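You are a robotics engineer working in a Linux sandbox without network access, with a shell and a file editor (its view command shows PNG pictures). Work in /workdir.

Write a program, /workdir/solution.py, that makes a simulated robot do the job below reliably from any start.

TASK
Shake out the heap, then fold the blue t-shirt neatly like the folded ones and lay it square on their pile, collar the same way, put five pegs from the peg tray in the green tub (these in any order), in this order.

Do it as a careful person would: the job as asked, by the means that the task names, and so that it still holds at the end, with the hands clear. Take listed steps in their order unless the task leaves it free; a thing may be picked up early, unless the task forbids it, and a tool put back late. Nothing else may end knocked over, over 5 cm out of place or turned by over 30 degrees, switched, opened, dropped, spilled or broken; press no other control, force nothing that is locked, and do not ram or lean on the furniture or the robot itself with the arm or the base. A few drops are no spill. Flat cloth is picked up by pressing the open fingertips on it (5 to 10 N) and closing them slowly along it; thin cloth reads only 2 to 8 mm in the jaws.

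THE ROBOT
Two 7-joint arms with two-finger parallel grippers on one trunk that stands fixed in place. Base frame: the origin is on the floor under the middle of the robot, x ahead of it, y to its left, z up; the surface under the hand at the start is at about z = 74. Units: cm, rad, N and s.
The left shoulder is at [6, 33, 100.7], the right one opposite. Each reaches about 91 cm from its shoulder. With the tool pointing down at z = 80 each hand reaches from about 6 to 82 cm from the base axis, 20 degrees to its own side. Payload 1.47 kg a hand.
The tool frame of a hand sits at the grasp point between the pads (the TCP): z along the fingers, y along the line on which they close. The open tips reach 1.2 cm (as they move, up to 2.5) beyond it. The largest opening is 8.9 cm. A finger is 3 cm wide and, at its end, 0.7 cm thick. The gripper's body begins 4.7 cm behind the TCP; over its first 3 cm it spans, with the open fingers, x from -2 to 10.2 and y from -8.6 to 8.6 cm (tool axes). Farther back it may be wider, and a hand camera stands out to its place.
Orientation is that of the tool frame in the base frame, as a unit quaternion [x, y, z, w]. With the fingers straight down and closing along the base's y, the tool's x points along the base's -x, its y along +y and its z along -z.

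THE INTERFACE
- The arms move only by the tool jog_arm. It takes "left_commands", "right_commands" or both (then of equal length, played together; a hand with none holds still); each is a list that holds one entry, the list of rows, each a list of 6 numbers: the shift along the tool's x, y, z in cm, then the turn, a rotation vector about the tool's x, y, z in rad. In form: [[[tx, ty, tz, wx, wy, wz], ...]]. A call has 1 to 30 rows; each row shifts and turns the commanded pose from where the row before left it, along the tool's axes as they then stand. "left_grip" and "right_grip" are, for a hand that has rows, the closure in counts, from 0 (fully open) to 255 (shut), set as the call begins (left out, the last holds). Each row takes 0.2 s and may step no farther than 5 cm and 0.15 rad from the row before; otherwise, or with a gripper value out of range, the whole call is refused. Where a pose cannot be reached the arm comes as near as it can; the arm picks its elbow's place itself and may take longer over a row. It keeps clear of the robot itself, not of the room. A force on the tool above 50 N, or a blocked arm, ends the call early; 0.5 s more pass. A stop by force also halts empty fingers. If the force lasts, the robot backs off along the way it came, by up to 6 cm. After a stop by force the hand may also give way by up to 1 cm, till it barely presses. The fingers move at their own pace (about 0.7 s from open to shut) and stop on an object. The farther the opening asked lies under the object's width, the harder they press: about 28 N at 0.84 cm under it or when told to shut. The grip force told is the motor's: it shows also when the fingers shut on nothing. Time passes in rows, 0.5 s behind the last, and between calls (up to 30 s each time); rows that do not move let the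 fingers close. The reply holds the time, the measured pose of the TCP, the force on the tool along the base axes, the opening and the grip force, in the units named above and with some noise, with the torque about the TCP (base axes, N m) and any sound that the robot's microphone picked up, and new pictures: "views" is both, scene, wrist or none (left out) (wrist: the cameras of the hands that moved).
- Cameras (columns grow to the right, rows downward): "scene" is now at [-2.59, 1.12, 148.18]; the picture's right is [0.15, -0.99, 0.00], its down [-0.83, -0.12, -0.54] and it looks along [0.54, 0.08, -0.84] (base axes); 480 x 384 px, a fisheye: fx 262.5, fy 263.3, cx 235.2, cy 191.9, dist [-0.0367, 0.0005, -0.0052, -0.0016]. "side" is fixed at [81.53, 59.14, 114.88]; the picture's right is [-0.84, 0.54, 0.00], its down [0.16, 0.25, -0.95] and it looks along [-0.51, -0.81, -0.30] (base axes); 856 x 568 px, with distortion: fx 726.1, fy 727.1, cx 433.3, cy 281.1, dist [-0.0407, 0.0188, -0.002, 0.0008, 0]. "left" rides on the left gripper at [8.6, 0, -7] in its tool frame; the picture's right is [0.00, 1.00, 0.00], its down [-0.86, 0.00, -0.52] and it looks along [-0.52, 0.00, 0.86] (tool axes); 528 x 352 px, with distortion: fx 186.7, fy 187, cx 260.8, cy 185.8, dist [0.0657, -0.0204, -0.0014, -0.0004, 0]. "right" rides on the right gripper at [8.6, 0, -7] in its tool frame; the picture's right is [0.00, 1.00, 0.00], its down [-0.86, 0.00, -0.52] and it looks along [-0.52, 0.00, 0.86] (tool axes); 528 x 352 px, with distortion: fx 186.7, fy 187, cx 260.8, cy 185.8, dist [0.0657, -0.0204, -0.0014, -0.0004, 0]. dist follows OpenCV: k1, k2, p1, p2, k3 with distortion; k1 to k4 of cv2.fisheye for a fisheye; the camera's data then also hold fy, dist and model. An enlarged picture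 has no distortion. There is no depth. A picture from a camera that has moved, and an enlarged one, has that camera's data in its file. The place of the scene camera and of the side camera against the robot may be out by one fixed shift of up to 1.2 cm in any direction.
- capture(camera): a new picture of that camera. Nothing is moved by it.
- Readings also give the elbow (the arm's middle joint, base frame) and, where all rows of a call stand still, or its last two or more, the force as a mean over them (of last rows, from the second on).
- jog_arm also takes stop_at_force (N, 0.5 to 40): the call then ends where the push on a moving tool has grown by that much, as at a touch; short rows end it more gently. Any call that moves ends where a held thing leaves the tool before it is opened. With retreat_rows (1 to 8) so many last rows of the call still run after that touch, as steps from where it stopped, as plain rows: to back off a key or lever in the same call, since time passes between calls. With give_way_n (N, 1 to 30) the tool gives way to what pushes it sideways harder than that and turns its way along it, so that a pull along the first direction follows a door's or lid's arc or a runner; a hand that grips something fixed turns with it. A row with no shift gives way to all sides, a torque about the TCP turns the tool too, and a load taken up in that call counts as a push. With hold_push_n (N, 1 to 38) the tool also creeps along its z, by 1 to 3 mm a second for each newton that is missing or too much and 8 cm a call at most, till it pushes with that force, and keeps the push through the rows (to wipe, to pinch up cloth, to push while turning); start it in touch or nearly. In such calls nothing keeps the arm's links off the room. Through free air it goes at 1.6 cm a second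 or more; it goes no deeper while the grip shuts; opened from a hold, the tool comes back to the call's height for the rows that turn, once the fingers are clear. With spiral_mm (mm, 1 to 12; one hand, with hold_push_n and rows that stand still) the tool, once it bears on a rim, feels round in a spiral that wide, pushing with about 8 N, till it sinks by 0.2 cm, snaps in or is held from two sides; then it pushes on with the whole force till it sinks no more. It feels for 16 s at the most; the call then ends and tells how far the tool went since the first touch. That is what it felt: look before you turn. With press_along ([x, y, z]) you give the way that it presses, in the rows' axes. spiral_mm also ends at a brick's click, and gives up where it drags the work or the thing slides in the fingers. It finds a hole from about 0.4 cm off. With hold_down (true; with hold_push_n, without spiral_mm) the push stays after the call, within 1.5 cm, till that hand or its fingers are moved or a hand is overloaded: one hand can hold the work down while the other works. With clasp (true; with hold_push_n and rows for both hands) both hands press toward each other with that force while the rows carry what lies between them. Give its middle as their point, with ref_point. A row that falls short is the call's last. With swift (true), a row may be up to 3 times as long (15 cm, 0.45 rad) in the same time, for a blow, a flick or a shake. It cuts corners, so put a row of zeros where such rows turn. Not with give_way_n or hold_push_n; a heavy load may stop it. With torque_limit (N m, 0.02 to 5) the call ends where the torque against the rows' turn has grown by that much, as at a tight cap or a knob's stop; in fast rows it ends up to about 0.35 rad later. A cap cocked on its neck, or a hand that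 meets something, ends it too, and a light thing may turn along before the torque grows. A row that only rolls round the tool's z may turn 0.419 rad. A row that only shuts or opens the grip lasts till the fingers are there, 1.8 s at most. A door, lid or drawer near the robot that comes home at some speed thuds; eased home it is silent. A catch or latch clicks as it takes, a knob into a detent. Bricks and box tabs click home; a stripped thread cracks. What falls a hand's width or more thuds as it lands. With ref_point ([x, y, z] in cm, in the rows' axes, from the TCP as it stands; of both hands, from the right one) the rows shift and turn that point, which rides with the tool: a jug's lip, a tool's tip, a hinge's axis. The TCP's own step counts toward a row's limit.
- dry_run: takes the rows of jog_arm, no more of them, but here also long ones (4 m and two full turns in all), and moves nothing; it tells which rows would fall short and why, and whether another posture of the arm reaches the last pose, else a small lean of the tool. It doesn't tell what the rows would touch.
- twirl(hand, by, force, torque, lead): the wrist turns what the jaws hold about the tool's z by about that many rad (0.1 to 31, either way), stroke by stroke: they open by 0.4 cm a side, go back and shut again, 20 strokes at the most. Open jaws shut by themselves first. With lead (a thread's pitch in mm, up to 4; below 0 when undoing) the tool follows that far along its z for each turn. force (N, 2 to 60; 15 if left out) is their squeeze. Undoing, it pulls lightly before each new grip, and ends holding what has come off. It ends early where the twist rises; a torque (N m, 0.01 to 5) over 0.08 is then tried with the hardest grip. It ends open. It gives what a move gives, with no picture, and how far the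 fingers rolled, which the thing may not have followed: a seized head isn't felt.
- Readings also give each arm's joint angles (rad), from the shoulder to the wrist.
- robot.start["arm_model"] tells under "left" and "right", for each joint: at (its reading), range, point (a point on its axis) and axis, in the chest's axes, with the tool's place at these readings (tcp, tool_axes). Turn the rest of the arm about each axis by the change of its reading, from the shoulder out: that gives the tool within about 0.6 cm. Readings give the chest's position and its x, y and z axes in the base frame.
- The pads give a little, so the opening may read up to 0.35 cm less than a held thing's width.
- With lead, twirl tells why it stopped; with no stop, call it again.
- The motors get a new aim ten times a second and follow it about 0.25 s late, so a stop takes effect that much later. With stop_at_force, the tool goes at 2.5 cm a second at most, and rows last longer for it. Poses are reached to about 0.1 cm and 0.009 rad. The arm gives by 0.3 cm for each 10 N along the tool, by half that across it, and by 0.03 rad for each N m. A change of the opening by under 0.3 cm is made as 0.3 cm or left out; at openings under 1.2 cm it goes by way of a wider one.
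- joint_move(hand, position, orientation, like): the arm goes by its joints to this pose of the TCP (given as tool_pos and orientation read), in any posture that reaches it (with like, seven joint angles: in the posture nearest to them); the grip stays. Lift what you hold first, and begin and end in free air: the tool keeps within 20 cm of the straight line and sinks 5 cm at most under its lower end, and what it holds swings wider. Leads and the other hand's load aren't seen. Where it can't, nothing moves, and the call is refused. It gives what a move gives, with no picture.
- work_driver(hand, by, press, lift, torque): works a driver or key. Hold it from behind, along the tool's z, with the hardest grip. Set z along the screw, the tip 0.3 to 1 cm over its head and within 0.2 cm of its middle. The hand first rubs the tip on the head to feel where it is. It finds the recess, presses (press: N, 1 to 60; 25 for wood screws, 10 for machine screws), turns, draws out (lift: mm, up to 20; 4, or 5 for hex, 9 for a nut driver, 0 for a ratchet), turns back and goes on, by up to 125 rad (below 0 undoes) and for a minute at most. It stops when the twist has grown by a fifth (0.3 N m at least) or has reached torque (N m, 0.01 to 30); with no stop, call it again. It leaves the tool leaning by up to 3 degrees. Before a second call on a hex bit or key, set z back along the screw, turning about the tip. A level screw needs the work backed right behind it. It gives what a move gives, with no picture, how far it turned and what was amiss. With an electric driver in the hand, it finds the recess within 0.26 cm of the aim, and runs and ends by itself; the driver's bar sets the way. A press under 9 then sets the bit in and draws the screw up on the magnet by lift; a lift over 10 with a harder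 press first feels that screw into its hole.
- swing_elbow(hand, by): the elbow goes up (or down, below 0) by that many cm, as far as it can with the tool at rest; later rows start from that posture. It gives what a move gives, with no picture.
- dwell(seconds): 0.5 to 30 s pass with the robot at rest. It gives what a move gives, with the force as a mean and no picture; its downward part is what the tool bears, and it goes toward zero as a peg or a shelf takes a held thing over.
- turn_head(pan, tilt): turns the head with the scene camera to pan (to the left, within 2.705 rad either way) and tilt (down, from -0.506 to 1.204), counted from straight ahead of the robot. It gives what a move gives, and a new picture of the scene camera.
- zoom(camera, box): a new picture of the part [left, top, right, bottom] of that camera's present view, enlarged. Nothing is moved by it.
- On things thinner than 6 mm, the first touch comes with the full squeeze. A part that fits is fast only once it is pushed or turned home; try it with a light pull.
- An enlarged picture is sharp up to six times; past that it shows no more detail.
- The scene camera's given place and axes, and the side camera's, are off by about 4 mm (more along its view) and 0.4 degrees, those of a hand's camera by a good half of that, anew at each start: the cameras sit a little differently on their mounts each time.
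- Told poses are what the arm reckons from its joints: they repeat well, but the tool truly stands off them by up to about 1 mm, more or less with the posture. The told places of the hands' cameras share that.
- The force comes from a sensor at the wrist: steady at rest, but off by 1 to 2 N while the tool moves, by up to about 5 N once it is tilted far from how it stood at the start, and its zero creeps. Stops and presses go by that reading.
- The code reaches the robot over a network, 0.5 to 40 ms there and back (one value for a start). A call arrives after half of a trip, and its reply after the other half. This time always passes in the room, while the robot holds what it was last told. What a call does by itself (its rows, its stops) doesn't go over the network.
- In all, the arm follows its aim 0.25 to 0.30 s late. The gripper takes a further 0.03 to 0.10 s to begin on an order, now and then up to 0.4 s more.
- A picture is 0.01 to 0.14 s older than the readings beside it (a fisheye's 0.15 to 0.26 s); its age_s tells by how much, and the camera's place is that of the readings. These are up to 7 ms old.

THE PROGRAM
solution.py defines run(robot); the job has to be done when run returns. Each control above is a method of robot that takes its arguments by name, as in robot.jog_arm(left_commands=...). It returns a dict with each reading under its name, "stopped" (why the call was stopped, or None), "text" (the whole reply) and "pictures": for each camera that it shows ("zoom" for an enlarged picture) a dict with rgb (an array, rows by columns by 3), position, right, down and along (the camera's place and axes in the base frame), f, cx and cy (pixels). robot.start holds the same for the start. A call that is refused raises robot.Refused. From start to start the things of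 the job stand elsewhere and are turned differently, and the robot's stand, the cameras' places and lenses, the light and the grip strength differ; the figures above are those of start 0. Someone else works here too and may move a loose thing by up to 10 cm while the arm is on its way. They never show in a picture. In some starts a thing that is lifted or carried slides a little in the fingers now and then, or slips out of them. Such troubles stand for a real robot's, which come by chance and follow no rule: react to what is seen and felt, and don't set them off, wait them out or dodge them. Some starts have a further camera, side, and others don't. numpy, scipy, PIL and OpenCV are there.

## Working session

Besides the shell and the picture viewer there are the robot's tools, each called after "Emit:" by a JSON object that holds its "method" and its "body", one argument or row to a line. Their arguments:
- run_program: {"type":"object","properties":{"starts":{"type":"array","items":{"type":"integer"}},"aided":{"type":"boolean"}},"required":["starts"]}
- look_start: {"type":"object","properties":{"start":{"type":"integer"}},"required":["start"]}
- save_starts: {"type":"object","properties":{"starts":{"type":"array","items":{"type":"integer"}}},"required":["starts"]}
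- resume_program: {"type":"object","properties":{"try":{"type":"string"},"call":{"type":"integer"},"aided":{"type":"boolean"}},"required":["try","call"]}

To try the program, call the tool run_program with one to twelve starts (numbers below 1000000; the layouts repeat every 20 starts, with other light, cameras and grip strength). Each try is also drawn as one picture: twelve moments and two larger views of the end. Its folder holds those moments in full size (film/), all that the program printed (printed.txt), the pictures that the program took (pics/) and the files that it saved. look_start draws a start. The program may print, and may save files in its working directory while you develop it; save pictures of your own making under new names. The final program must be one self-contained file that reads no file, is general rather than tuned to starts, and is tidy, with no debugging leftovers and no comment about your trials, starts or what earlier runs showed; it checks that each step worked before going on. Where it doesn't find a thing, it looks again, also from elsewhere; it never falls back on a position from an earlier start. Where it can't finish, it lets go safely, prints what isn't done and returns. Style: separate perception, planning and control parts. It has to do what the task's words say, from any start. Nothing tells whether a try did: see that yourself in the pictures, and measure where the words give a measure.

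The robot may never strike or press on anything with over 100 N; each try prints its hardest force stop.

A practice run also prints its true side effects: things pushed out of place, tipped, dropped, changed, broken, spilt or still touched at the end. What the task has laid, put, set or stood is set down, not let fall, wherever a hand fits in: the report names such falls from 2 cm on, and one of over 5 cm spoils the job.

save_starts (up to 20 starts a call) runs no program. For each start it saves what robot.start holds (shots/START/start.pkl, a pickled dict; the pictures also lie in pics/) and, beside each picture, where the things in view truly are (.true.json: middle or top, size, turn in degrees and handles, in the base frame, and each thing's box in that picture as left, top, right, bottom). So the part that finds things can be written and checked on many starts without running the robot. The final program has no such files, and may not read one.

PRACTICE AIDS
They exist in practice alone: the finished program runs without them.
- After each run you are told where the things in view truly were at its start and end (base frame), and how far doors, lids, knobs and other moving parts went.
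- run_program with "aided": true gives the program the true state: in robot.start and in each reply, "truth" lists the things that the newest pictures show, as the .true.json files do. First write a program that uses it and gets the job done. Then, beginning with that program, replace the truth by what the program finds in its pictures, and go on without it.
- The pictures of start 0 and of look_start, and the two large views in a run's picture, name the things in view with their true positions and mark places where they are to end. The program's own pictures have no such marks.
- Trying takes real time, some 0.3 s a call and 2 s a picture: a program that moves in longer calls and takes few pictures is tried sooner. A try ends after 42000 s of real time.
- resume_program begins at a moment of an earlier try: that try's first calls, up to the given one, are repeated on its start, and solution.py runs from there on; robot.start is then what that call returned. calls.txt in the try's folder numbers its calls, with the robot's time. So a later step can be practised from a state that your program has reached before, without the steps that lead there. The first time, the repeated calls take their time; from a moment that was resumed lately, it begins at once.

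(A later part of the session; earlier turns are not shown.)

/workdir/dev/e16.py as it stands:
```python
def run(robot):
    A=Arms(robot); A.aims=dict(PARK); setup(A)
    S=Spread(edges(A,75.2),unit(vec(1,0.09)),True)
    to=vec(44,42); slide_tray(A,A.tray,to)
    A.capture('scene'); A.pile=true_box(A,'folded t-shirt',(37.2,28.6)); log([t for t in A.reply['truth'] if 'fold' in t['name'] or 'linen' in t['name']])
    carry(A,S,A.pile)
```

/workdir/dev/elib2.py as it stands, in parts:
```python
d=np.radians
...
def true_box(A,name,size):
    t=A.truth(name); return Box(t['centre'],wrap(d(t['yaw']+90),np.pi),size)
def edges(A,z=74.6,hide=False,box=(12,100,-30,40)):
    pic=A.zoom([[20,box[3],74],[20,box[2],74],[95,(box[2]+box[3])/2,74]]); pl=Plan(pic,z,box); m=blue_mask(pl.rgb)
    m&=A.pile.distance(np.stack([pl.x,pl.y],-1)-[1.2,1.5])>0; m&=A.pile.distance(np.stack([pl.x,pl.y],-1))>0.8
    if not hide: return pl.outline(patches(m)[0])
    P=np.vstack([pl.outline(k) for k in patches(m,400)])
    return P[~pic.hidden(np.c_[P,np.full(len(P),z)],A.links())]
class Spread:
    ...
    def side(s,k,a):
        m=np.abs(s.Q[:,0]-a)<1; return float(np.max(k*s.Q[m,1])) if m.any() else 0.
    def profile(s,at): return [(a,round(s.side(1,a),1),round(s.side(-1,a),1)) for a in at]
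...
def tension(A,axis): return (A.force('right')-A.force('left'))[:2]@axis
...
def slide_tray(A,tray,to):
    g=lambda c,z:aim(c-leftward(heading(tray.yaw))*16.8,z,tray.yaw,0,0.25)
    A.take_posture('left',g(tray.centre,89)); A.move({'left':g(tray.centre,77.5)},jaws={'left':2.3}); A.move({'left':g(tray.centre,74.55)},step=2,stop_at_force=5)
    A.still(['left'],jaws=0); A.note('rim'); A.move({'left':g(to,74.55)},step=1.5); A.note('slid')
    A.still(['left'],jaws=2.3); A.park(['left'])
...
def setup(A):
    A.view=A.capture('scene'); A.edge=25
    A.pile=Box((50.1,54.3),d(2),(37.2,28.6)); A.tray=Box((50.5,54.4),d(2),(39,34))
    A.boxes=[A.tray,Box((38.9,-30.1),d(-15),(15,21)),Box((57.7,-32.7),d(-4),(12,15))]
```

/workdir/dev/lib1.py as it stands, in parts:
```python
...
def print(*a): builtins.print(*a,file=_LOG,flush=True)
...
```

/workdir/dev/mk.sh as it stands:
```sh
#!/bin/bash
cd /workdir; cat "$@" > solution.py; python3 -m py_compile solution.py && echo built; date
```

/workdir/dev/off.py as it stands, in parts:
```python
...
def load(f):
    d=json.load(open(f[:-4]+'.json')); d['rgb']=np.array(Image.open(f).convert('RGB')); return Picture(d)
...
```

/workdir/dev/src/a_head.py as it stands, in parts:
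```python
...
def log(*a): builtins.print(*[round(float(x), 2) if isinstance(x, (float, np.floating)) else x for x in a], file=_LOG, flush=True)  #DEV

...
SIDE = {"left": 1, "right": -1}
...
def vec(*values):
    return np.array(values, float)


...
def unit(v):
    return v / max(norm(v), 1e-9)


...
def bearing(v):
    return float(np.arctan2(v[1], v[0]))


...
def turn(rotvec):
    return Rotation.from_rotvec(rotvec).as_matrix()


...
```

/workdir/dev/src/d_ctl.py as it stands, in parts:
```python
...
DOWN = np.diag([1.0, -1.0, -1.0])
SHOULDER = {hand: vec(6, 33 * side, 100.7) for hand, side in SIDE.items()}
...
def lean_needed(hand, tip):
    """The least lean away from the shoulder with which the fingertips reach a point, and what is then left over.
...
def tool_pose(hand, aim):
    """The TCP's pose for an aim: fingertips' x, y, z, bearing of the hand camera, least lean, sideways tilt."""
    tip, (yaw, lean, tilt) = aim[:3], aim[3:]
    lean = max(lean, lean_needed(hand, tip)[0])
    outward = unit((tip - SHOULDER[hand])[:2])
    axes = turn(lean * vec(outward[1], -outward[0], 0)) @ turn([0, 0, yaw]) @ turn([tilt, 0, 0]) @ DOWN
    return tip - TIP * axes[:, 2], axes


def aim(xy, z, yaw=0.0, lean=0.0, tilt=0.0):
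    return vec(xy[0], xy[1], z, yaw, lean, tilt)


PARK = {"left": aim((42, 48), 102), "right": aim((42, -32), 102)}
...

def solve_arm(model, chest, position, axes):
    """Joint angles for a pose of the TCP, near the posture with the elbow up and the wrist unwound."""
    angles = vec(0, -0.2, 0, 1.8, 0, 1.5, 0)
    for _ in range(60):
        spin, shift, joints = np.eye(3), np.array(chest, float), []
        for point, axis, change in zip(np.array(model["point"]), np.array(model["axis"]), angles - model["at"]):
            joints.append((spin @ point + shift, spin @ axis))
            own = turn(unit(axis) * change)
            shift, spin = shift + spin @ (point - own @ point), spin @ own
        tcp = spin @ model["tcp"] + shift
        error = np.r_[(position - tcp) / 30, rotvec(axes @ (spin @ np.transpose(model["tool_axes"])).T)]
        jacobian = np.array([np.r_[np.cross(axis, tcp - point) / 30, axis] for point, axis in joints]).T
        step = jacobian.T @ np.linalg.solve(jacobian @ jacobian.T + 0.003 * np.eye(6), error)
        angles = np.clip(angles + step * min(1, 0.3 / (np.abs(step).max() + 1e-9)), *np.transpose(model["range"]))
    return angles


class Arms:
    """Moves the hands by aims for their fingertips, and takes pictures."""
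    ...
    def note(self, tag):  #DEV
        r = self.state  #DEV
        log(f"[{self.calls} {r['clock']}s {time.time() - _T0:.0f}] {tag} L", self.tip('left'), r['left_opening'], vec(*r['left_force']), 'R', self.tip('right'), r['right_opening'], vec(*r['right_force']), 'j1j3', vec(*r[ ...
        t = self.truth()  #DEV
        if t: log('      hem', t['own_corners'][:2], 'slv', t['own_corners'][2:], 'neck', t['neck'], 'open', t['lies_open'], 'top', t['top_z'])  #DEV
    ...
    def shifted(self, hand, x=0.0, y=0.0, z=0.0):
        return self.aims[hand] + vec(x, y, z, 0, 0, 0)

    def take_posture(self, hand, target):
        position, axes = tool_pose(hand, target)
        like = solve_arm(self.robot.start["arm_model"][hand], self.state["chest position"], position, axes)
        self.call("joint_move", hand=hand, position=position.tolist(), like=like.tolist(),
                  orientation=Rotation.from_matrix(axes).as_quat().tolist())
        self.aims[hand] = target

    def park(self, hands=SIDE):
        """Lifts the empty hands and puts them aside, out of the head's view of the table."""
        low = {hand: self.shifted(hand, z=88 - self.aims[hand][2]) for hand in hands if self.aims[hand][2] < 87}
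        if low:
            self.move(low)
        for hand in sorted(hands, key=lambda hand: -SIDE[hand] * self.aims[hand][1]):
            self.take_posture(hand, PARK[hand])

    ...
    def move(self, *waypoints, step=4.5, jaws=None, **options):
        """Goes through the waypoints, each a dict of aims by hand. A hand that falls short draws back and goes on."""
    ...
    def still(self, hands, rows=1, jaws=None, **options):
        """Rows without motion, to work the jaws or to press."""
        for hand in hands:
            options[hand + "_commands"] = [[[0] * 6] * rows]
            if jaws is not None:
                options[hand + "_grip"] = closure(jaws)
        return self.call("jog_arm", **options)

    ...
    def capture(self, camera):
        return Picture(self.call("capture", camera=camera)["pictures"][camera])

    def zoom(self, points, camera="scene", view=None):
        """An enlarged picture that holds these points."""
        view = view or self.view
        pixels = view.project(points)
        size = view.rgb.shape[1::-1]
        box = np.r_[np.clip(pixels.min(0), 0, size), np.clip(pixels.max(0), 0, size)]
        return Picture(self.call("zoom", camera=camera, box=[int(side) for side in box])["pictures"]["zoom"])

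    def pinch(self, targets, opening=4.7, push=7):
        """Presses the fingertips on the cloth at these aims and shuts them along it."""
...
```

View /workdir/tmp/a.png

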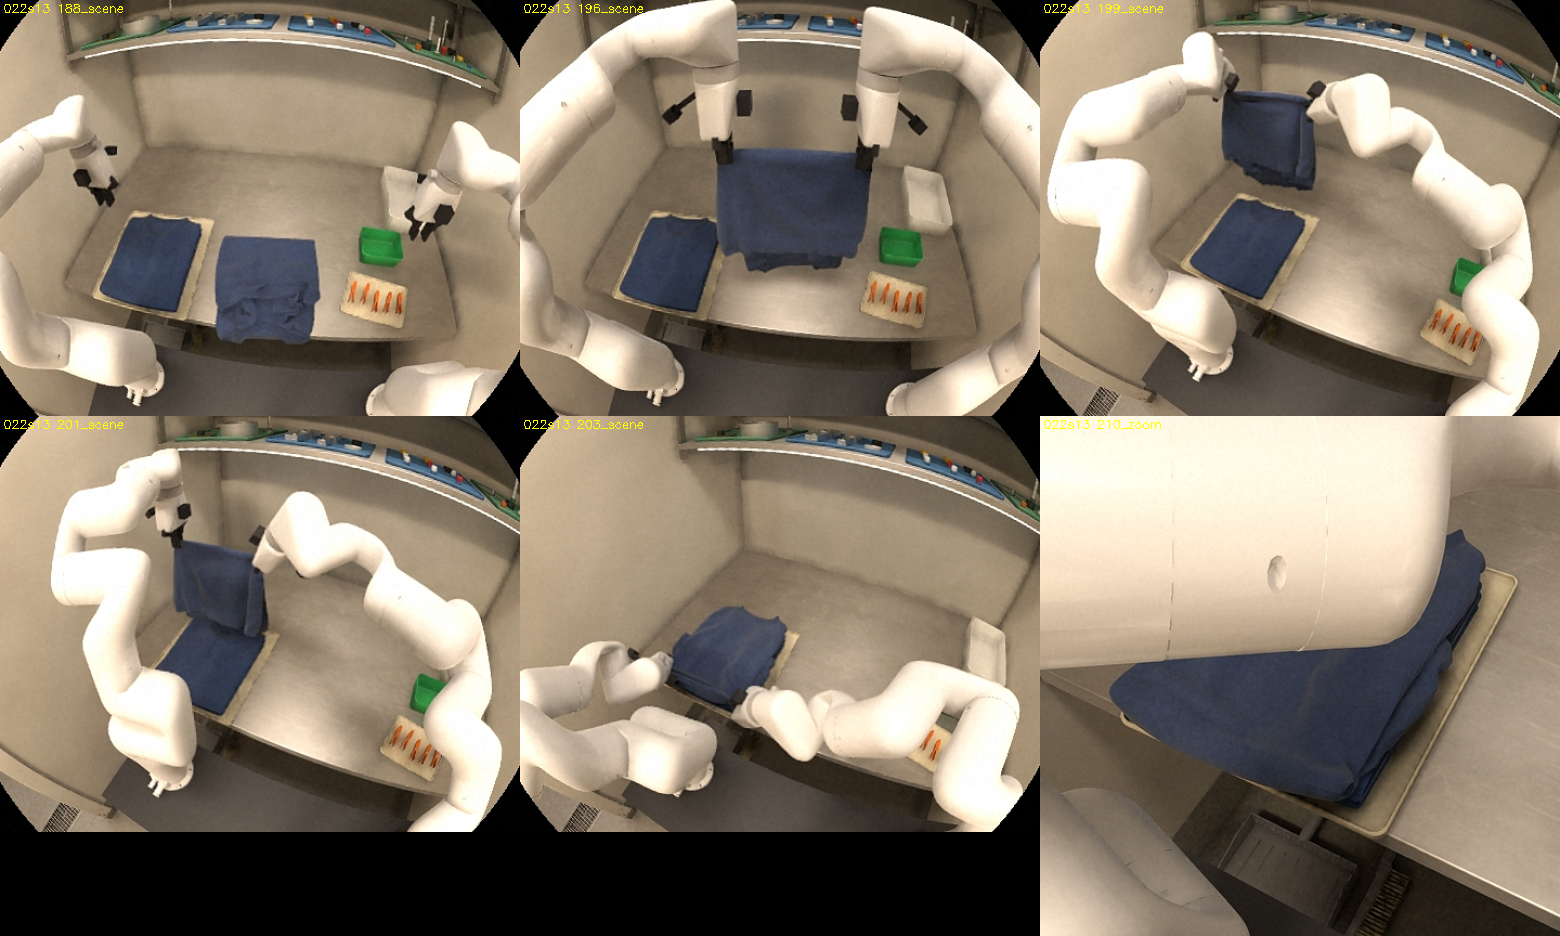

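```bash
cd /workdir
python3 - <<'E'
import pickle
s=pickle.load(open('/workdir/shots/13/start.pkl','rb')); print(s['arm_model']['left']['range'])
s=open('/workdir/dev/src/d_ctl.py').read()
s=s.replace("@ turn([0, 0, yaw]) @ turn([tilt, 0, 0]) @ DOWN","@ turn([tilt, 0, 0]) @ turn([0, 0, yaw]) @ DOWN")
s=s.replace('''def solve_arm(model, chest, position, axes):''','''def solve_arm(model, chest, position, axes, roll):''').replace("angles = vec(0, -0.2, 0, 1.8, 0, 1.5, 0)","angles = vec(0, -0.2, 0, 1.8, 0, 1.5, roll)")
s=s.replace('''self.state["chest position"], position, axes)''','''self.state["chest position"], position, axes, -target[3])''')
open('/workdir/dev/src/d_ctl.py','w').write(s)
E
cat > dev/e17.py <<'E'
def cross_fold(A,S,hem):
    up=S.L-1.6; vv={h:k*(S.side(k,S.L-4)-1.4) for h,k in SIDE.items()}
    yaw={h:np.clip(S.yaw-k*d(45),*(bearing(S.at(up,vv[h])-SHOULDER[h][:2])+vec(-0.35,0.35))) for h,k in SIDE.items()}
    T={h:aim(S.at(up,vv[h]),74.2,yaw[h]) for h in SIDE}; log(vv,yaw,[lean_needed(h,T[h][:3]) for h in SIDE])
    A.pinch(T,opening=5)
    end=hem+2.5; f=(up+end)/2; R=up-f; w=0.
    def at(t,hgt): return {h:aim(S.at(f+R*t,vv[h]+k*w),74.5+hgt*R+2*(t<0),S.yaw-k*d(90)+(yaw[h]-S.yaw+k*d(90))*t*(1 if t>0 else 0.6)) for h,k in SIDE.items()}
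    A.move(at(0.9,0.22),at(0.6,0.45),step=2.5)
    for i in range(4):
        A.still(SIDE,rows=2); log('w',w,tension(A,S.v))
        if tension(A,S.v)>1.5 or i==3: break
        w+=0.5; A.move(at(0.6,0.45))
    A.move(at(0,0.75),step=2.5); A.note('apex'); A.zoom([[20,40,74],[20,-28,74],[95,8,74],[60,8,110]])
    A.move(at(-0.7,0.3),at(-1,0.0),step=2.2); A.note('folded')
    A.still(SIDE,jaws=2.5); A.move({x:A.shifted(x,*(-S.u*2.5),z=0.3) for x in SIDE},step=1.5); A.park(); A.note('crossed')
def run(robot):
    A=Arms(robot); A.aims=dict(PARK); setup(A)
    S=Spread(edges(A),unit(vec(1,0.09)),True); L=S.L; log(S.o,L)
    to=vec(44,43); slide_tray(A,A.tray,to)
    A.capture('scene'); A.pile=true_box(A,'folded t-shirt',(37.2,28.6))
    cross_fold(A,S,6.5)
    S=Spread(edges(A,75.2),S.u,True); log(S.o,S.u,S.L,S.profile((2,4,6,8,12,16,20,25,30,34)))
E
sed -i 's/g=lambda c,z:aim(c-leftward(heading(tray.yaw))\*16.8,z,tray.yaw,0,0.25)/g=lambda c,z:aim(c-leftward(heading(tray.yaw))*16.8,z,tray.yaw,0,0.25)/' dev/elib2.py
dev/mk.sh dev/src/a_head.py dev/src/b_cam.py dev/src/d_ctl.py dev/elib2.py dev/e17.py; sed -n '127,131p' runs/021_start13/calls.txt
```

```text
[[-3.05433, 3.05433], [-2.02458, 2.05949], [-3.05433, 3.05433], [-0.05236, 3.15905], [-3.05433, 3.05433], [-1.65806, 3.10669], [-3.05433, 3.05433]]
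built
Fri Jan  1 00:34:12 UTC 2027
127 235.3 s joint_move
128 237.9 s joint_move
129 238.0 s zoom
130 241.1 s joint_move
131 244.2 s joint_move
```

Emit:
{"method": "resume_program", "body": {
  "try": "021_start13",
  "call": 128,
  "aided": true
}}

```text
start 13: the program crashed; ended at 281 s after 27 calls; force stops 0; side effects: ts linen was pushed out of place; picture: runs/023_start13/film.png
truly, at the start (base frame, cm): blue t-shirt middle [54.7, 9.7, 78.4], its own corners (two of the hem, then the upper outer ends) [[45.2, 8.8, 74.5], [55.7, 11.5, 74.2], [46.7, -3.0, 75.1], [47.7, 15.7, 74.1]], the middle of its top edge [65.6, 6.5, 74.5], 12% lying open; peg middle [40.9, -22.3, 75.3], turned 77.0 degrees; tub top [57.7, -32.7, 74.4], turned -94.0 degrees; peg middle [38.1, -29.9, 75.3], turned 78.0 degrees; peg middle [37.7, -38.0, 75.3], turned 80.0 degrees; peg middle [37.9, -34.0, 75.3], turned 71.0 degrees; peg middle [40.7, -26.4, 75.3], turned 70.0 degrees; peg tray middle [38.9, -30.1, 74.6], turned 75.0 degrees; green tub middle [57.7, -32.7, 77.0], turned -94.0 degrees
truly, at the end (base frame, cm): blue t-shirt middle [38.2, 4.6, 75.2], its own corners (two of the hem, then the upper outer ends) [[31.8, -7.6, 79.5], [27.4, 11.2, 78.5], [36.6, 9.4, 76.3], [30.5, -0.8, 75.8]], the middle of its top edge [25.6, 1.7, 68.8], 27% lying open; peg middle [41.1, -22.4, 75.3], turned 77.0 degrees; tub top [57.7, -32.7, 74.4], turned -94.0 degrees; peg middle [38.2, -29.9, 75.3], turned 78.0 degrees; peg middle [37.7, -38.1, 75.3], turned 80.0 degrees; peg middle [38.0, -34.0, 75.3], turned 71.0 degrees; peg middle [40.8, -26.5, 75.3], turned 70.0 degrees; folded t-shirt middle [43.9, 42.9, 77.4], turned -89.0 degrees; folded t-shirt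 middle [45.1, 43.2, 75.4], turned -89.0 degrees; peg tray middle [39.0, -30.1, 74.6], turned 75.0 degrees; linen tray middle [44.3, 43.0, 74.6], turned -89.0 degrees; green tub middle [57.7, -32.7, 77.0], turned -94.0 degrees
Traceback (most recent call last):
  File "solution.py", line 524, in run
    S=Spread(edges(A,75.2),S.u,True); log(S.o,S.u,S.L,S.profile((2,4,6,8,12,16,20,25,30,34)))
  File "solution.py", line 424, in __init__
    s.o=best[1]; s.set(u)
        ~~~~^^^
TypeError: 'NoneType' object is not subscriptable
```

```bash
cd /workdir; ls; ls runs; cat runs/023_start13/log.txt | tail -60
```

```text
__pycache__
dev
pics
runs
shots
solution.py
start0
tmp
002_start1
003_start0
004_start0
005_start0
005_start13
005_start17
005_start5
006_start13
007_start13
008_start13
009_start13
010_start1
010_start11
010_start14
010_start16
010_start18
010_start3
010_start6
010_start7
011_start13
012_start13
013_start13
014_start13
015_start13
016_start13
017_start13
018_start13
019_start13
020_start13
021_start13
022_start13
023_start13
[21.7  2.2] 65.21
[6 243.7s 2924] rim L [51.  37.6 74.5] 0.51 [0.  1.3 0. ] R [ 42. -32. 102.] 2.24 [0.  0.2 0. ] j1j3 [-0. -0.] [0. 0.]
      hem [[88.6, 1.9, 75.6], [87.8, 15.0, 75.4]] slv [[39.7, 9.7, 76.8], [32.7, -1.0, 76.8]] neck [25.3, 2.7, 70.8] open 0.54 top 77.9
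[7 246.1s 2929] slid L [44.5 26.2 74.5] 0.51 [ 0.1  2.3 -0.4] R [ 42. -32. 102.] 2.24 [0.  0.2 0. ] j1j3 [0.2 0.1] [0. 0.]
      hem [[88.6, 1.9, 75.6], [87.8, 15.0, 75.4]] slv [[39.7, 9.7, 76.8], [32.7, -1.0, 76.8]] neck [25.3, 2.7, 70.8] open 0.54 top 77.9
{'left': 12.65538470802535, 'right': -14.002467837698289} {'left': np.float64(-0.5089278887618998), 'right': np.float64(0.6740845623191213)} [(np.float64(0.33), np.float64(8.030763117910645)), (np.float64(0.65), np.float64(2.5097595966352557))]
[15 258.3s 2964] pressed L [83.9 20.5 74.7] 5.04 [-0.3 -0.8  5.5] R [86.4 -6.  75.5] 5.04 [-1.8 -0.2  5.8] j1j3 [0.1 0.1] [0.3 0.1]
      hem [[88.6, 2.0, 75.7], [87.7, 15.0, 75.4]] slv [[39.7, 9.7, 76.8], [32.7, -1.0, 76.8]] neck [25.3, 2.7, 70.8] open 0.54 top 77.9
[16 261.7s 3019] shut L [83.9 20.5 74.7] 0.35 [-0.6 -1.   6.8] R [86.5 -5.9 75.2] 0.19 [-2.   1.3  6.7] j1j3 [0.1 0.1] [0.3 0.1]
      hem [[90.0, -0.2, 74.9], [87.7, 16.2, 76.3]] slv [[41.2, 9.7, 76.7], [34.2, -1.0, 76.8]] neck [24.8, 2.5, 72.2] open 0.55 top 77.9
w 0.0 1.54
[19 267.9s 3108] apex L [56.6 18.2 95.1] 0.35 [ 0.2 -1.  -0.6] R [59.1 -8.5 94.9] 0.19 [-0.2  1.3 -0.2] j1j3 [-0.   0.3] [0.1 0.3]
      hem [[62.3, -4.1, 91.6], [59.1, 13.7, 93.2]] slv [[41.1, 9.7, 76.7], [34.1, -1.0, 76.8]] neck [24.9, 2.5, 72.2] open 0.31 top 96.8
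[21 271.7s 3166] folded L [29.5 15.9 76.4] 0.35 [ 1.1 -0.2  1.7] R [ 32.  -10.9  76.4] 0.19 [0.  0.5 0.2] j1j3 [0.2 0.5] [0.2 0.5]
      hem [[33.8, -6.1, 77.6], [30.6, 11.6, 78.0]] slv [[36.3, 9.7, 76.2], [30.5, -0.9, 75.6]] neck [25.6, 1.7, 68.9] open 0.27 top 79.6
[26 280.9s 3219] crossed L [ 42.   47.9 102. ] 2.69 [ 0.2  0.3 -0.2] R [ 42.  -32.1 102. ] 2.59 [-0.2 -0.1  0. ] j1j3 [-0.1 -0.2] [0. 0.]
      hem [[31.8, -7.6, 79.5], [27.4, 11.2, 78.5]] slv [[36.6, 9.4, 76.3], [30.5, -0.8, 75.8]] neck [25.6, 1.7, 68.8] open 0.27 top 80.0
```

```bash
cd /workdir; cat dev/src/a_head.py dev/src/b_cam.py
```

```text
import cv2
import numpy as np
from scipy.ndimage import gaussian_filter1d
from scipy.spatial.transform import Rotation
import time, json, builtins  #DEV
np.set_printoptions(precision=1, suppress=True, linewidth=170)  #DEV
_LOG = open('log.txt', 'w'); _T0 = time.time()  #DEV
def log(*a): builtins.print(*[round(float(x), 2) if isinstance(x, (float, np.floating)) else x for x in a], file=_LOG, flush=True)  #DEV

TABLE = 74.0
SIDE = {"left": 1, "right": -1}
OTHER = {"left": "right", "right": "left"}


# ---------------------------------------------------------------- geometry

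def vec(*values):
    return np.array(values, float)


def norm(v):
    return float(np.linalg.norm(v))


def unit(v):
    return v / max(norm(v), 1e-9)


def heading(angle):
    return vec(np.cos(angle), np.sin(angle))


def bearing(v):
    return float(np.arctan2(v[1], v[0]))


def leftward(v):
    return vec(-v[1], v[0])


def wrap(angle, period=2 * np.pi):
    return (angle + period / 2) % period - period / 2


def turn(rotvec):
    return Rotation.from_rotvec(rotvec).as_matrix()


def rotvec(matrix):
    return Rotation.from_matrix(matrix).as_rotvec()


def resample(points, step, closed=True):
    """Points at equal distances along a polyline."""
    if closed:
        points = np.vstack([points, points[:1]])
    run_length = np.r_[0, np.cumsum(np.linalg.norm(np.diff(points, axis=0), axis=1))]
    at = np.arange(0, run_length[-1], step)
    return np.column_stack([np.interp(at, run_length, column) for column in points.T])


# -------------------------------------------------------------- perception

class Picture:
    """A picture together with the geometry of the camera that took it."""

    def __init__(self, data):
        self.rgb = data["rgb"]
        self.place = np.array(data["position"], float)
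        self.axes = np.array([data["right"], data["down"], data["along"]], float)
        self.focal = vec(data["f"], data.get("fy", data["f"]))
        self.centre = vec(data["cx"], data["cy"])
        self.dist = np.array(data.get("dist", [0] * 5), float)
        self.fisheye = data.get("model") == "fisheye"

    def project(self, points):
        c = (np.asarray(points, float) - self.place) @ self.axes.T
        k = self.dist
        if self.fisheye:
            r = np.hypot(c[..., 0], c[..., 1]) + 1e-9
            angle = np.arctan2(r, c[..., 2])
            gain = angle * np.polyval([k[3], k[2], k[1], k[0], 1], angle ** 2) / r
            x, y = c[..., 0] * gain, c[..., 1] * gain
        else:
            depth = np.maximum(c[..., 2], 1e-3)
            x, y = c[..., 0] / depth, c[..., 1] / depth
            r2 = np.minimum(x * x + y * y, 3.5)
            gain = np.polyval([k[4], k[1], k[0], 1], r2)
            x, y = (x * gain + 2 * k[2] * x * y + k[3] * (r2 + 2 * x * x),
                    y * gain + 2 * k[3] * x * y + k[2] * (r2 + 2 * y * y))
        return np.stack([x, y], -1) * self.focal + self.centre

    def rays(self, pixels):
        flat = ((np.asarray(pixels, float) - self.centre) / self.focal).reshape(-1, 1, 2)
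        undistort = cv2.fisheye.undistortPoints if self.fisheye else cv2.undistortPoints
        xy = undistort(flat, np.eye(3), self.dist[:4] if self.fisheye else self.dist).reshape(-1, 2)
        return np.column_stack([xy, np.ones(len(xy))]) @ self.axes

    def on_plane(self, pixels, axis, value):
        """Where the rays through these pixels meet the plane on which one coordinate has this value."""
        rays = self.rays(pixels)
        return self.place + rays * ((value - self.place[axis]) / rays[:, axis])[:, None]

    def hidden(self, points, rods):
        """Which of these points lie behind one of the rods."""
        rays = points - self.place
        rays /= np.linalg.norm(rays, axis=1, keepdims=True)
        behind = np.zeros(len(points), bool)
        for start, end, radius in rods:
            for ball in np.linspace(start, end, 12) - self.place:
                behind |= np.linalg.norm(np.cross(rays, ball), axis=1) < radius
        return behind

    def sample(self, points):
        """The colours seen at a grid of points, black where they are out of view."""
        uv = self.project(points).astype(np.float32)
        return cv2.remap(self.rgb, uv[..., 0], uv[..., 1], cv2.INTER_LINEAR)


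class Plan:
    """A picture redrawn as seen from straight above, for things at one height."""

    def __init__(self, picture, z, box, cell=0.2):
        self.x0, x1, self.y0, y1 = box
        self.cell = cell
        self.x, self.y = np.meshgrid(np.arange(self.x0, x1, cell), np.arange(self.y0, y1, cell), indexing="ij")
        self.rgb = picture.sample(np.stack([self.x, self.y, np.full_like(self.x, z)], -1))

    def points(self, mask):
        return np.column_stack([self.x[mask], self.y[mask]])

    def outline(self, mask, step=0.5):
        """The outer edge of a patch, anticlockwise."""
        contours = cv2.findContours(mask.astype(np.uint8), cv2.RETR_EXTERNAL, cv2.CHAIN_APPROX_NONE)[0]
        edge = max(contours, key=len)[:, 0, ::-1] * self.cell + [self.x0, self.y0]
        if cv2.contourArea(edge.astype(np.float32), oriented=True) < 0:
            edge = edge[::-1]
        return resample(gaussian_filter1d(edge, 1.5, axis=0, mode="wrap"), step)


def tint(rgb, channel, against, blur=0.8):
    """How much one colour channel outweighs another, whatever the brightness and the picture's colour cast."""
    smooth = cv2.GaussianBlur(rgb.astype(np.float32), (0, 0), blur)
    ratio = np.log((smooth[..., channel] + 8) / (smooth[..., against] + 8))
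    lit = (smooth.max(2) > 40) & (smooth.max(2) < 245)
    if lit.sum() < 50:
        return np.zeros_like(ratio)
    bright = lit & (smooth.mean(2) >= np.percentile(smooth.mean(2)[lit], 85))
    return np.where(smooth.max(2) > 12, ratio - np.median(ratio[bright]), 0)


def blue_mask(rgb):
    return (tint(rgb, 2, 0) > 0.25) & (tint(rgb, 2, 1) > 0.1) & (rgb[..., 0] < 200)


def patches(mask, least=1):
    """The connected parts of a mask that have so many pixels, the largest first."""
    count, labels, stats, _ = cv2.connectedComponentsWithStats(mask.astype(np.uint8))
    order = 1 + np.argsort(-stats[1:count, cv2.CC_STAT_AREA])
    return [labels == i for i in order if stats[i, cv2.CC_STAT_AREA] >= least]
```

```bash
cd /workdir; cat dev/src/d_ctl.py
```

```text
# ----------------------------------------------------------------- control

TIP = 2.5          # how far the nearly shut fingertips reach beyond the TCP
STRETCH = 63.0     # the longest distance from shoulder to wrist that is used
SHELF = (57, 124)  # the hand's axis stays in front of this x or under this z
DOWN = np.diag([1.0, -1.0, -1.0])
SHOULDER = {hand: vec(6, 33 * side, 100.7) for hand, side in SIDE.items()}


class Trouble(Exception):
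    """A step that could not be done."""


def lean_needed(hand, tip):
    """The least lean away from the shoulder with which the fingertips reach a point, and what is then left over.

    The hand also leans to keep its wrist from under the shelves' front edge.
    """
    offset = tip - SHOULDER[hand]
    lean = np.linspace(0, 2.2, 221)
    out = norm(offset[:2]) - (24.7 + TIP) * np.sin(lean) - 7.6 * np.cos(lean)
    up = offset[2] + (24.7 + TIP) * np.cos(lean) - 7.6 * np.sin(lean)
    spare = STRETCH - np.hypot(out, up)
    back = np.linspace(0, 30, 31)[:, None]
    x = tip[0] - back * np.sin(lean) * unit(offset[:2])[0]
    z = tip[2] + back * np.cos(lean)
    free = np.maximum(SHELF[0] - x, SHELF[1] - z).min(0)
    both = np.minimum(spare, free)
    best = np.argmax(both >= 0) if both.max() >= 0 else np.argmax(both)
    return lean[best], both.max()


def tool_pose(hand, aim):
    """The TCP's pose for an aim: fingertips' x, y, z, bearing of the hand camera, least lean, sideways tilt."""
    tip, (yaw, lean, tilt) = aim[:3], aim[3:]
    lean = max(lean, lean_needed(hand, tip)[0])
    outward = unit((tip - SHOULDER[hand])[:2])
    axes = turn(lean * vec(outward[1], -outward[0], 0)) @ turn([tilt, 0, 0]) @ turn([0, 0, yaw]) @ DOWN
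    return tip - TIP * axes[:, 2], axes


def aim(xy, z, yaw=0.0, lean=0.0, tilt=0.0):
    return vec(xy[0], xy[1], z, yaw, lean, tilt)


PARK = {"left": aim((42, 48), 102), "right": aim((42, -32), 102)}


def closure(opening):
    return int(np.interp(opening, [0, 4.0, 4.75, 5.4, 8.87], [245, 140, 120, 100, 0])) if opening else 255


def solve_arm(model, chest, position, axes, roll):
    """Joint angles for a pose of the TCP, near the posture with the elbow up and the wrist unwound."""
    angles = vec(0, -0.2, 0, 1.8, 0, 1.5, roll)
    for _ in range(60):
        spin, shift, joints = np.eye(3), np.array(chest, float), []
        for point, axis, change in zip(np.array(model["point"]), np.array(model["axis"]), angles - model["at"]):
            joints.append((spin @ point + shift, spin @ axis))
            own = turn(unit(axis) * change)
            shift, spin = shift + spin @ (point - own @ point), spin @ own
        tcp = spin @ model["tcp"] + shift
        error = np.r_[(position - tcp) / 30, rotvec(axes @ (spin @ np.transpose(model["tool_axes"])).T)]
        jacobian = np.array([np.r_[np.cross(axis, tcp - point) / 30, axis] for point, axis in joints]).T
        step = jacobian.T @ np.linalg.solve(jacobian @ jacobian.T + 0.003 * np.eye(6), error)
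        angles = np.clip(angles + step * min(1, 0.3 / (np.abs(step).max() + 1e-9)), *np.transpose(model["range"]))
    return angles


class Arms:
    """Moves the hands by aims for their fingertips, and takes pictures."""

    def __init__(self, robot):
        self.robot = robot
        self.state = robot.start
        self.aims = {}
        self.view = None
        self.calls = 0; self.reply = robot.start  #DEV

    def call(self, name, **arguments):
        reply = getattr(self.robot, name)(**arguments)
        self.calls += 1; self.reply = reply  #DEV
        if reply.get('stopped') and 'stop_at_force' not in arguments: log('   STOPPED', name, reply['stopped'])  #DEV
        if "left_tool_pos" in reply:
            self.state = reply
        return reply

    def note(self, tag):  #DEV
        r = self.state  #DEV
        log(f"[{self.calls} {r['clock']}s {time.time() - _T0:.0f}] {tag} L", self.tip('left'), r['left_opening'], vec(*r['left_force']), 'R', self.tip('right'), r['right_opening'], vec(*r['right_force']), 'j1j3', vec(*r['left_joint angles'])[[0, 2]], vec(*r['right_joint angles'])[[0, 2]])  #DEV
        t = self.truth()  #DEV
        if t: log('      hem', t['own_corners'][:2], 'slv', t['own_corners'][2:], 'neck', t['neck'], 'open', t['lies_open'], 'top', t['top_z'])  #DEV
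    def truth(self, name='blue t-shirt'):  #DEV
        return next((t for t in self.reply.get('truth', []) if t['name'] == name), None)  #DEV
    def pose(self, hand):
        return vec(*self.state[hand + "_tool_pos"]), Rotation.from_quat(self.state[hand + "_orientation"]).as_matrix()

    def tip(self, hand):
        position, axes = self.pose(hand)
        return position + TIP * axes[:, 2]

    def opening(self, hand):
        return self.state[hand + "_opening"]

    def force(self, hand):
        return vec(*self.state[hand + "_force"])

    def links(self):
        """Both arms as thick rods: their ends and their radius."""
        rods = []
        for hand in SIDE:
            position, axes = self.pose(hand)
            elbow, flange = vec(*self.state[hand + "_elbow"]), position - 24.7 * axes[:, 2]
            wrist = flange - 7.6 * unit(np.cross(axes[:, 2], np.cross(flange - elbow, axes[:, 2])))
            rods += [(SHOULDER[hand], elbow, 8), (elbow, wrist, 8), (flange, position - 8 * axes[:, 2], 6),
                     (position - 8 * axes[:, 2], position + TIP * axes[:, 2], 3.5),
                     (position - 7 * axes[:, 2], position + axes @ vec(9, 0, -7), 3.5)]
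        return rods

    def shifted(self, hand, x=0.0, y=0.0, z=0.0):
        return self.aims[hand] + vec(x, y, z, 0, 0, 0)

    def take_posture(self, hand, target):
        position, axes = tool_pose(hand, target)
        like = solve_arm(self.robot.start["arm_model"][hand], self.state["chest position"], position, axes, -target[3])
        self.call("joint_move", hand=hand, position=position.tolist(), like=like.tolist(),
                  orientation=Rotation.from_matrix(axes).as_quat().tolist())
        self.aims[hand] = target

    def park(self, hands=SIDE):
        """Lifts the empty hands and puts them aside, out of the head's view of the table."""
        low = {hand: self.shifted(hand, z=88 - self.aims[hand][2]) for hand in hands if self.aims[hand][2] < 87}
        if low:
            self.move(low)
        for hand in sorted(hands, key=lambda hand: -SIDE[hand] * self.aims[hand][1]):
            self.take_posture(hand, PARK[hand])

    def _path(self, waypoints, hands, step, twist):
        """Poses for all moving hands, row by row, and the aims that belong to them."""
        now = {hand: np.r_[self.tip(hand), self.aims[hand][3:]] for hand in hands}
        slack = {hand: rotvec(self.pose(hand)[1] @ tool_pose(hand, now[hand])[1].T) for hand in hands}
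        rows = [{hand: self.pose(hand) + (now[hand],) for hand in hands}]
        for leg, waypoint in enumerate(waypoints):
            goal = {hand: waypoint.get(hand, now[hand]) for hand in hands}

            def between(part):
                poses = {}
                for hand in hands:
                    target = now[hand] + (goal[hand] - now[hand]) * part
                    axes = turn(slack[hand] * (1 - part)) @ tool_pose(hand, target)[1]
                    poses[hand] = target[:3] - TIP * axes[:, 2], axes, target
                return poses

            longest = max(norm((goal[hand] - now[hand])[:3]) for hand in hands)
            count = max(1, int(np.ceil(longest / waypoint.get("step", step))))
            for i in range(count):
                end = between((i + 1) / count)
                start = rows[-1]
                parts = max(max(norm(rotvec(start[hand][1].T @ end[hand][1])) / twist,
                                norm(end[hand][0] - start[hand][0]) / (twist * 35)) for hand in hands)
                parts = max(1, int(np.ceil(parts)))
                for k in range(1, parts + 1):
                    rows.append({hand: (start[hand][0] + (end[hand][0] - start[hand][0]) * k / parts,
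                                        start[hand][1] @ turn(rotvec(start[hand][1].T @ end[hand][1]) * k / parts),
                                        end[hand][2]) for hand in hands})
                    rows[-1]["leg"] = leg
            now, slack = goal, {hand: np.zeros(3) for hand in hands}
        return rows[1:]

    def move(self, *waypoints, step=4.5, jaws=None, **options):
        """Goes through the waypoints, each a dict of aims by hand. A hand that falls short draws back and goes on."""
        hands = [hand for hand in SIDE if any(hand in waypoint for waypoint in waypoints)]
        for hand, opening in (jaws or {}).items():
            options[hand + "_grip"] = closure(opening)
        for _ in range(4):
            rows = self._path(waypoints, hands, step, 0.4 if options.get("swift") else 0.135)
            row = self._play(rows, hands, options)
            if row is None:
                return True
            if self.state["stopped"]:
                if "stop_at_force" in options:
                    return False
                raise Trouble("a hand was stopped on its way: " + self.state["stopped"])
            waypoints = waypoints[row["leg"]:]
            self.call("jog_arm", **{hand + "_commands": [[[0, 0, -0.7, 0, 0, 0]] * 2] for hand in hands})
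        raise Trouble("a place was out of reach")

    def _play(self, rows, hands, options):
        """Sends the rows. If they end early, gives the one at which that happened."""
        for first in range(0, len(rows), 30):
            batch, arguments = rows[first:first + 30], dict(options)
            for hand in hands:
                poses = [self.pose(hand)] + [row[hand][:2] for row in batch]
                arguments[hand + "_commands"] = [[np.r_[axes.T @ (there - here), rotvec(axes.T @ next_axes)].tolist()
                                                  for (here, axes), (there, next_axes) in zip(poses, poses[1:])]]
            stopped = self.call("jog_arm", **arguments)["stopped"]
            off = [max(norm(self.pose(hand)[0] - row[hand][0]) for hand in hands) for row in batch]
            ended = bool(stopped) or off[-1] > 1.5
            row = batch[np.argmin(off)] if ended else batch[-1]
            self.aims.update({hand: row[hand][2] for hand in hands})
            if ended:
                if not stopped: log('   SHORT', [(hand, batch[-1][hand][2], self.tip(hand), self.state[hand + '_joint angles']) for hand in hands], [l for l in self.state['text'].split('\n') if 'row' in l])  #DEV
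                return row
        return None

    def still(self, hands, rows=1, jaws=None, **options):
        """Rows without motion, to work the jaws or to press."""
        for hand in hands:
            options[hand + "_commands"] = [[[0] * 6] * rows]
            if jaws is not None:
                options[hand + "_grip"] = closure(jaws)
        return self.call("jog_arm", **options)

    def look(self, pan=0.15, tilt=0.8):
        self.view = Picture(self.call("turn_head", pan=pan, tilt=tilt)["pictures"]["scene"])
        return self.view

    def capture(self, camera):
        return Picture(self.call("capture", camera=camera)["pictures"][camera])

    def zoom(self, points, camera="scene", view=None):
        """An enlarged picture that holds these points."""
        view = view or self.view
        pixels = view.project(points)
        size = view.rgb.shape[1::-1]
        box = np.r_[np.clip(pixels.min(0), 0, size), np.clip(pixels.max(0), 0, size)]
        return Picture(self.call("zoom", camera=camera, box=[int(side) for side in box])["pictures"]["zoom"])

    def pinch(self, targets, opening=4.7, push=7):
        """Presses the fingertips on the cloth at these aims and shuts them along it."""
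        for hand, target in targets.items():
            self.take_posture(hand, target + vec(0, 0, 15, 0, 0, 0))
        near = {hand: target + vec(0, 0, 0.4 + 1.6 * np.sin(lean_needed(hand, target[:3])[0]), 0, 0, 0)
                for hand, target in targets.items()}
        self.move(near, jaws=dict.fromkeys(targets, opening))
        down = unit(-sum(self.pose(hand)[1][2] for hand in targets)).tolist()
        self.still(targets, 4, hold_push_n=push, press_along=down)
        self.note('pressed')  #DEV
        self.still(targets, 6, jaws=0, hold_push_n=push, press_along=down)
        self.note('shut')  #DEV
```

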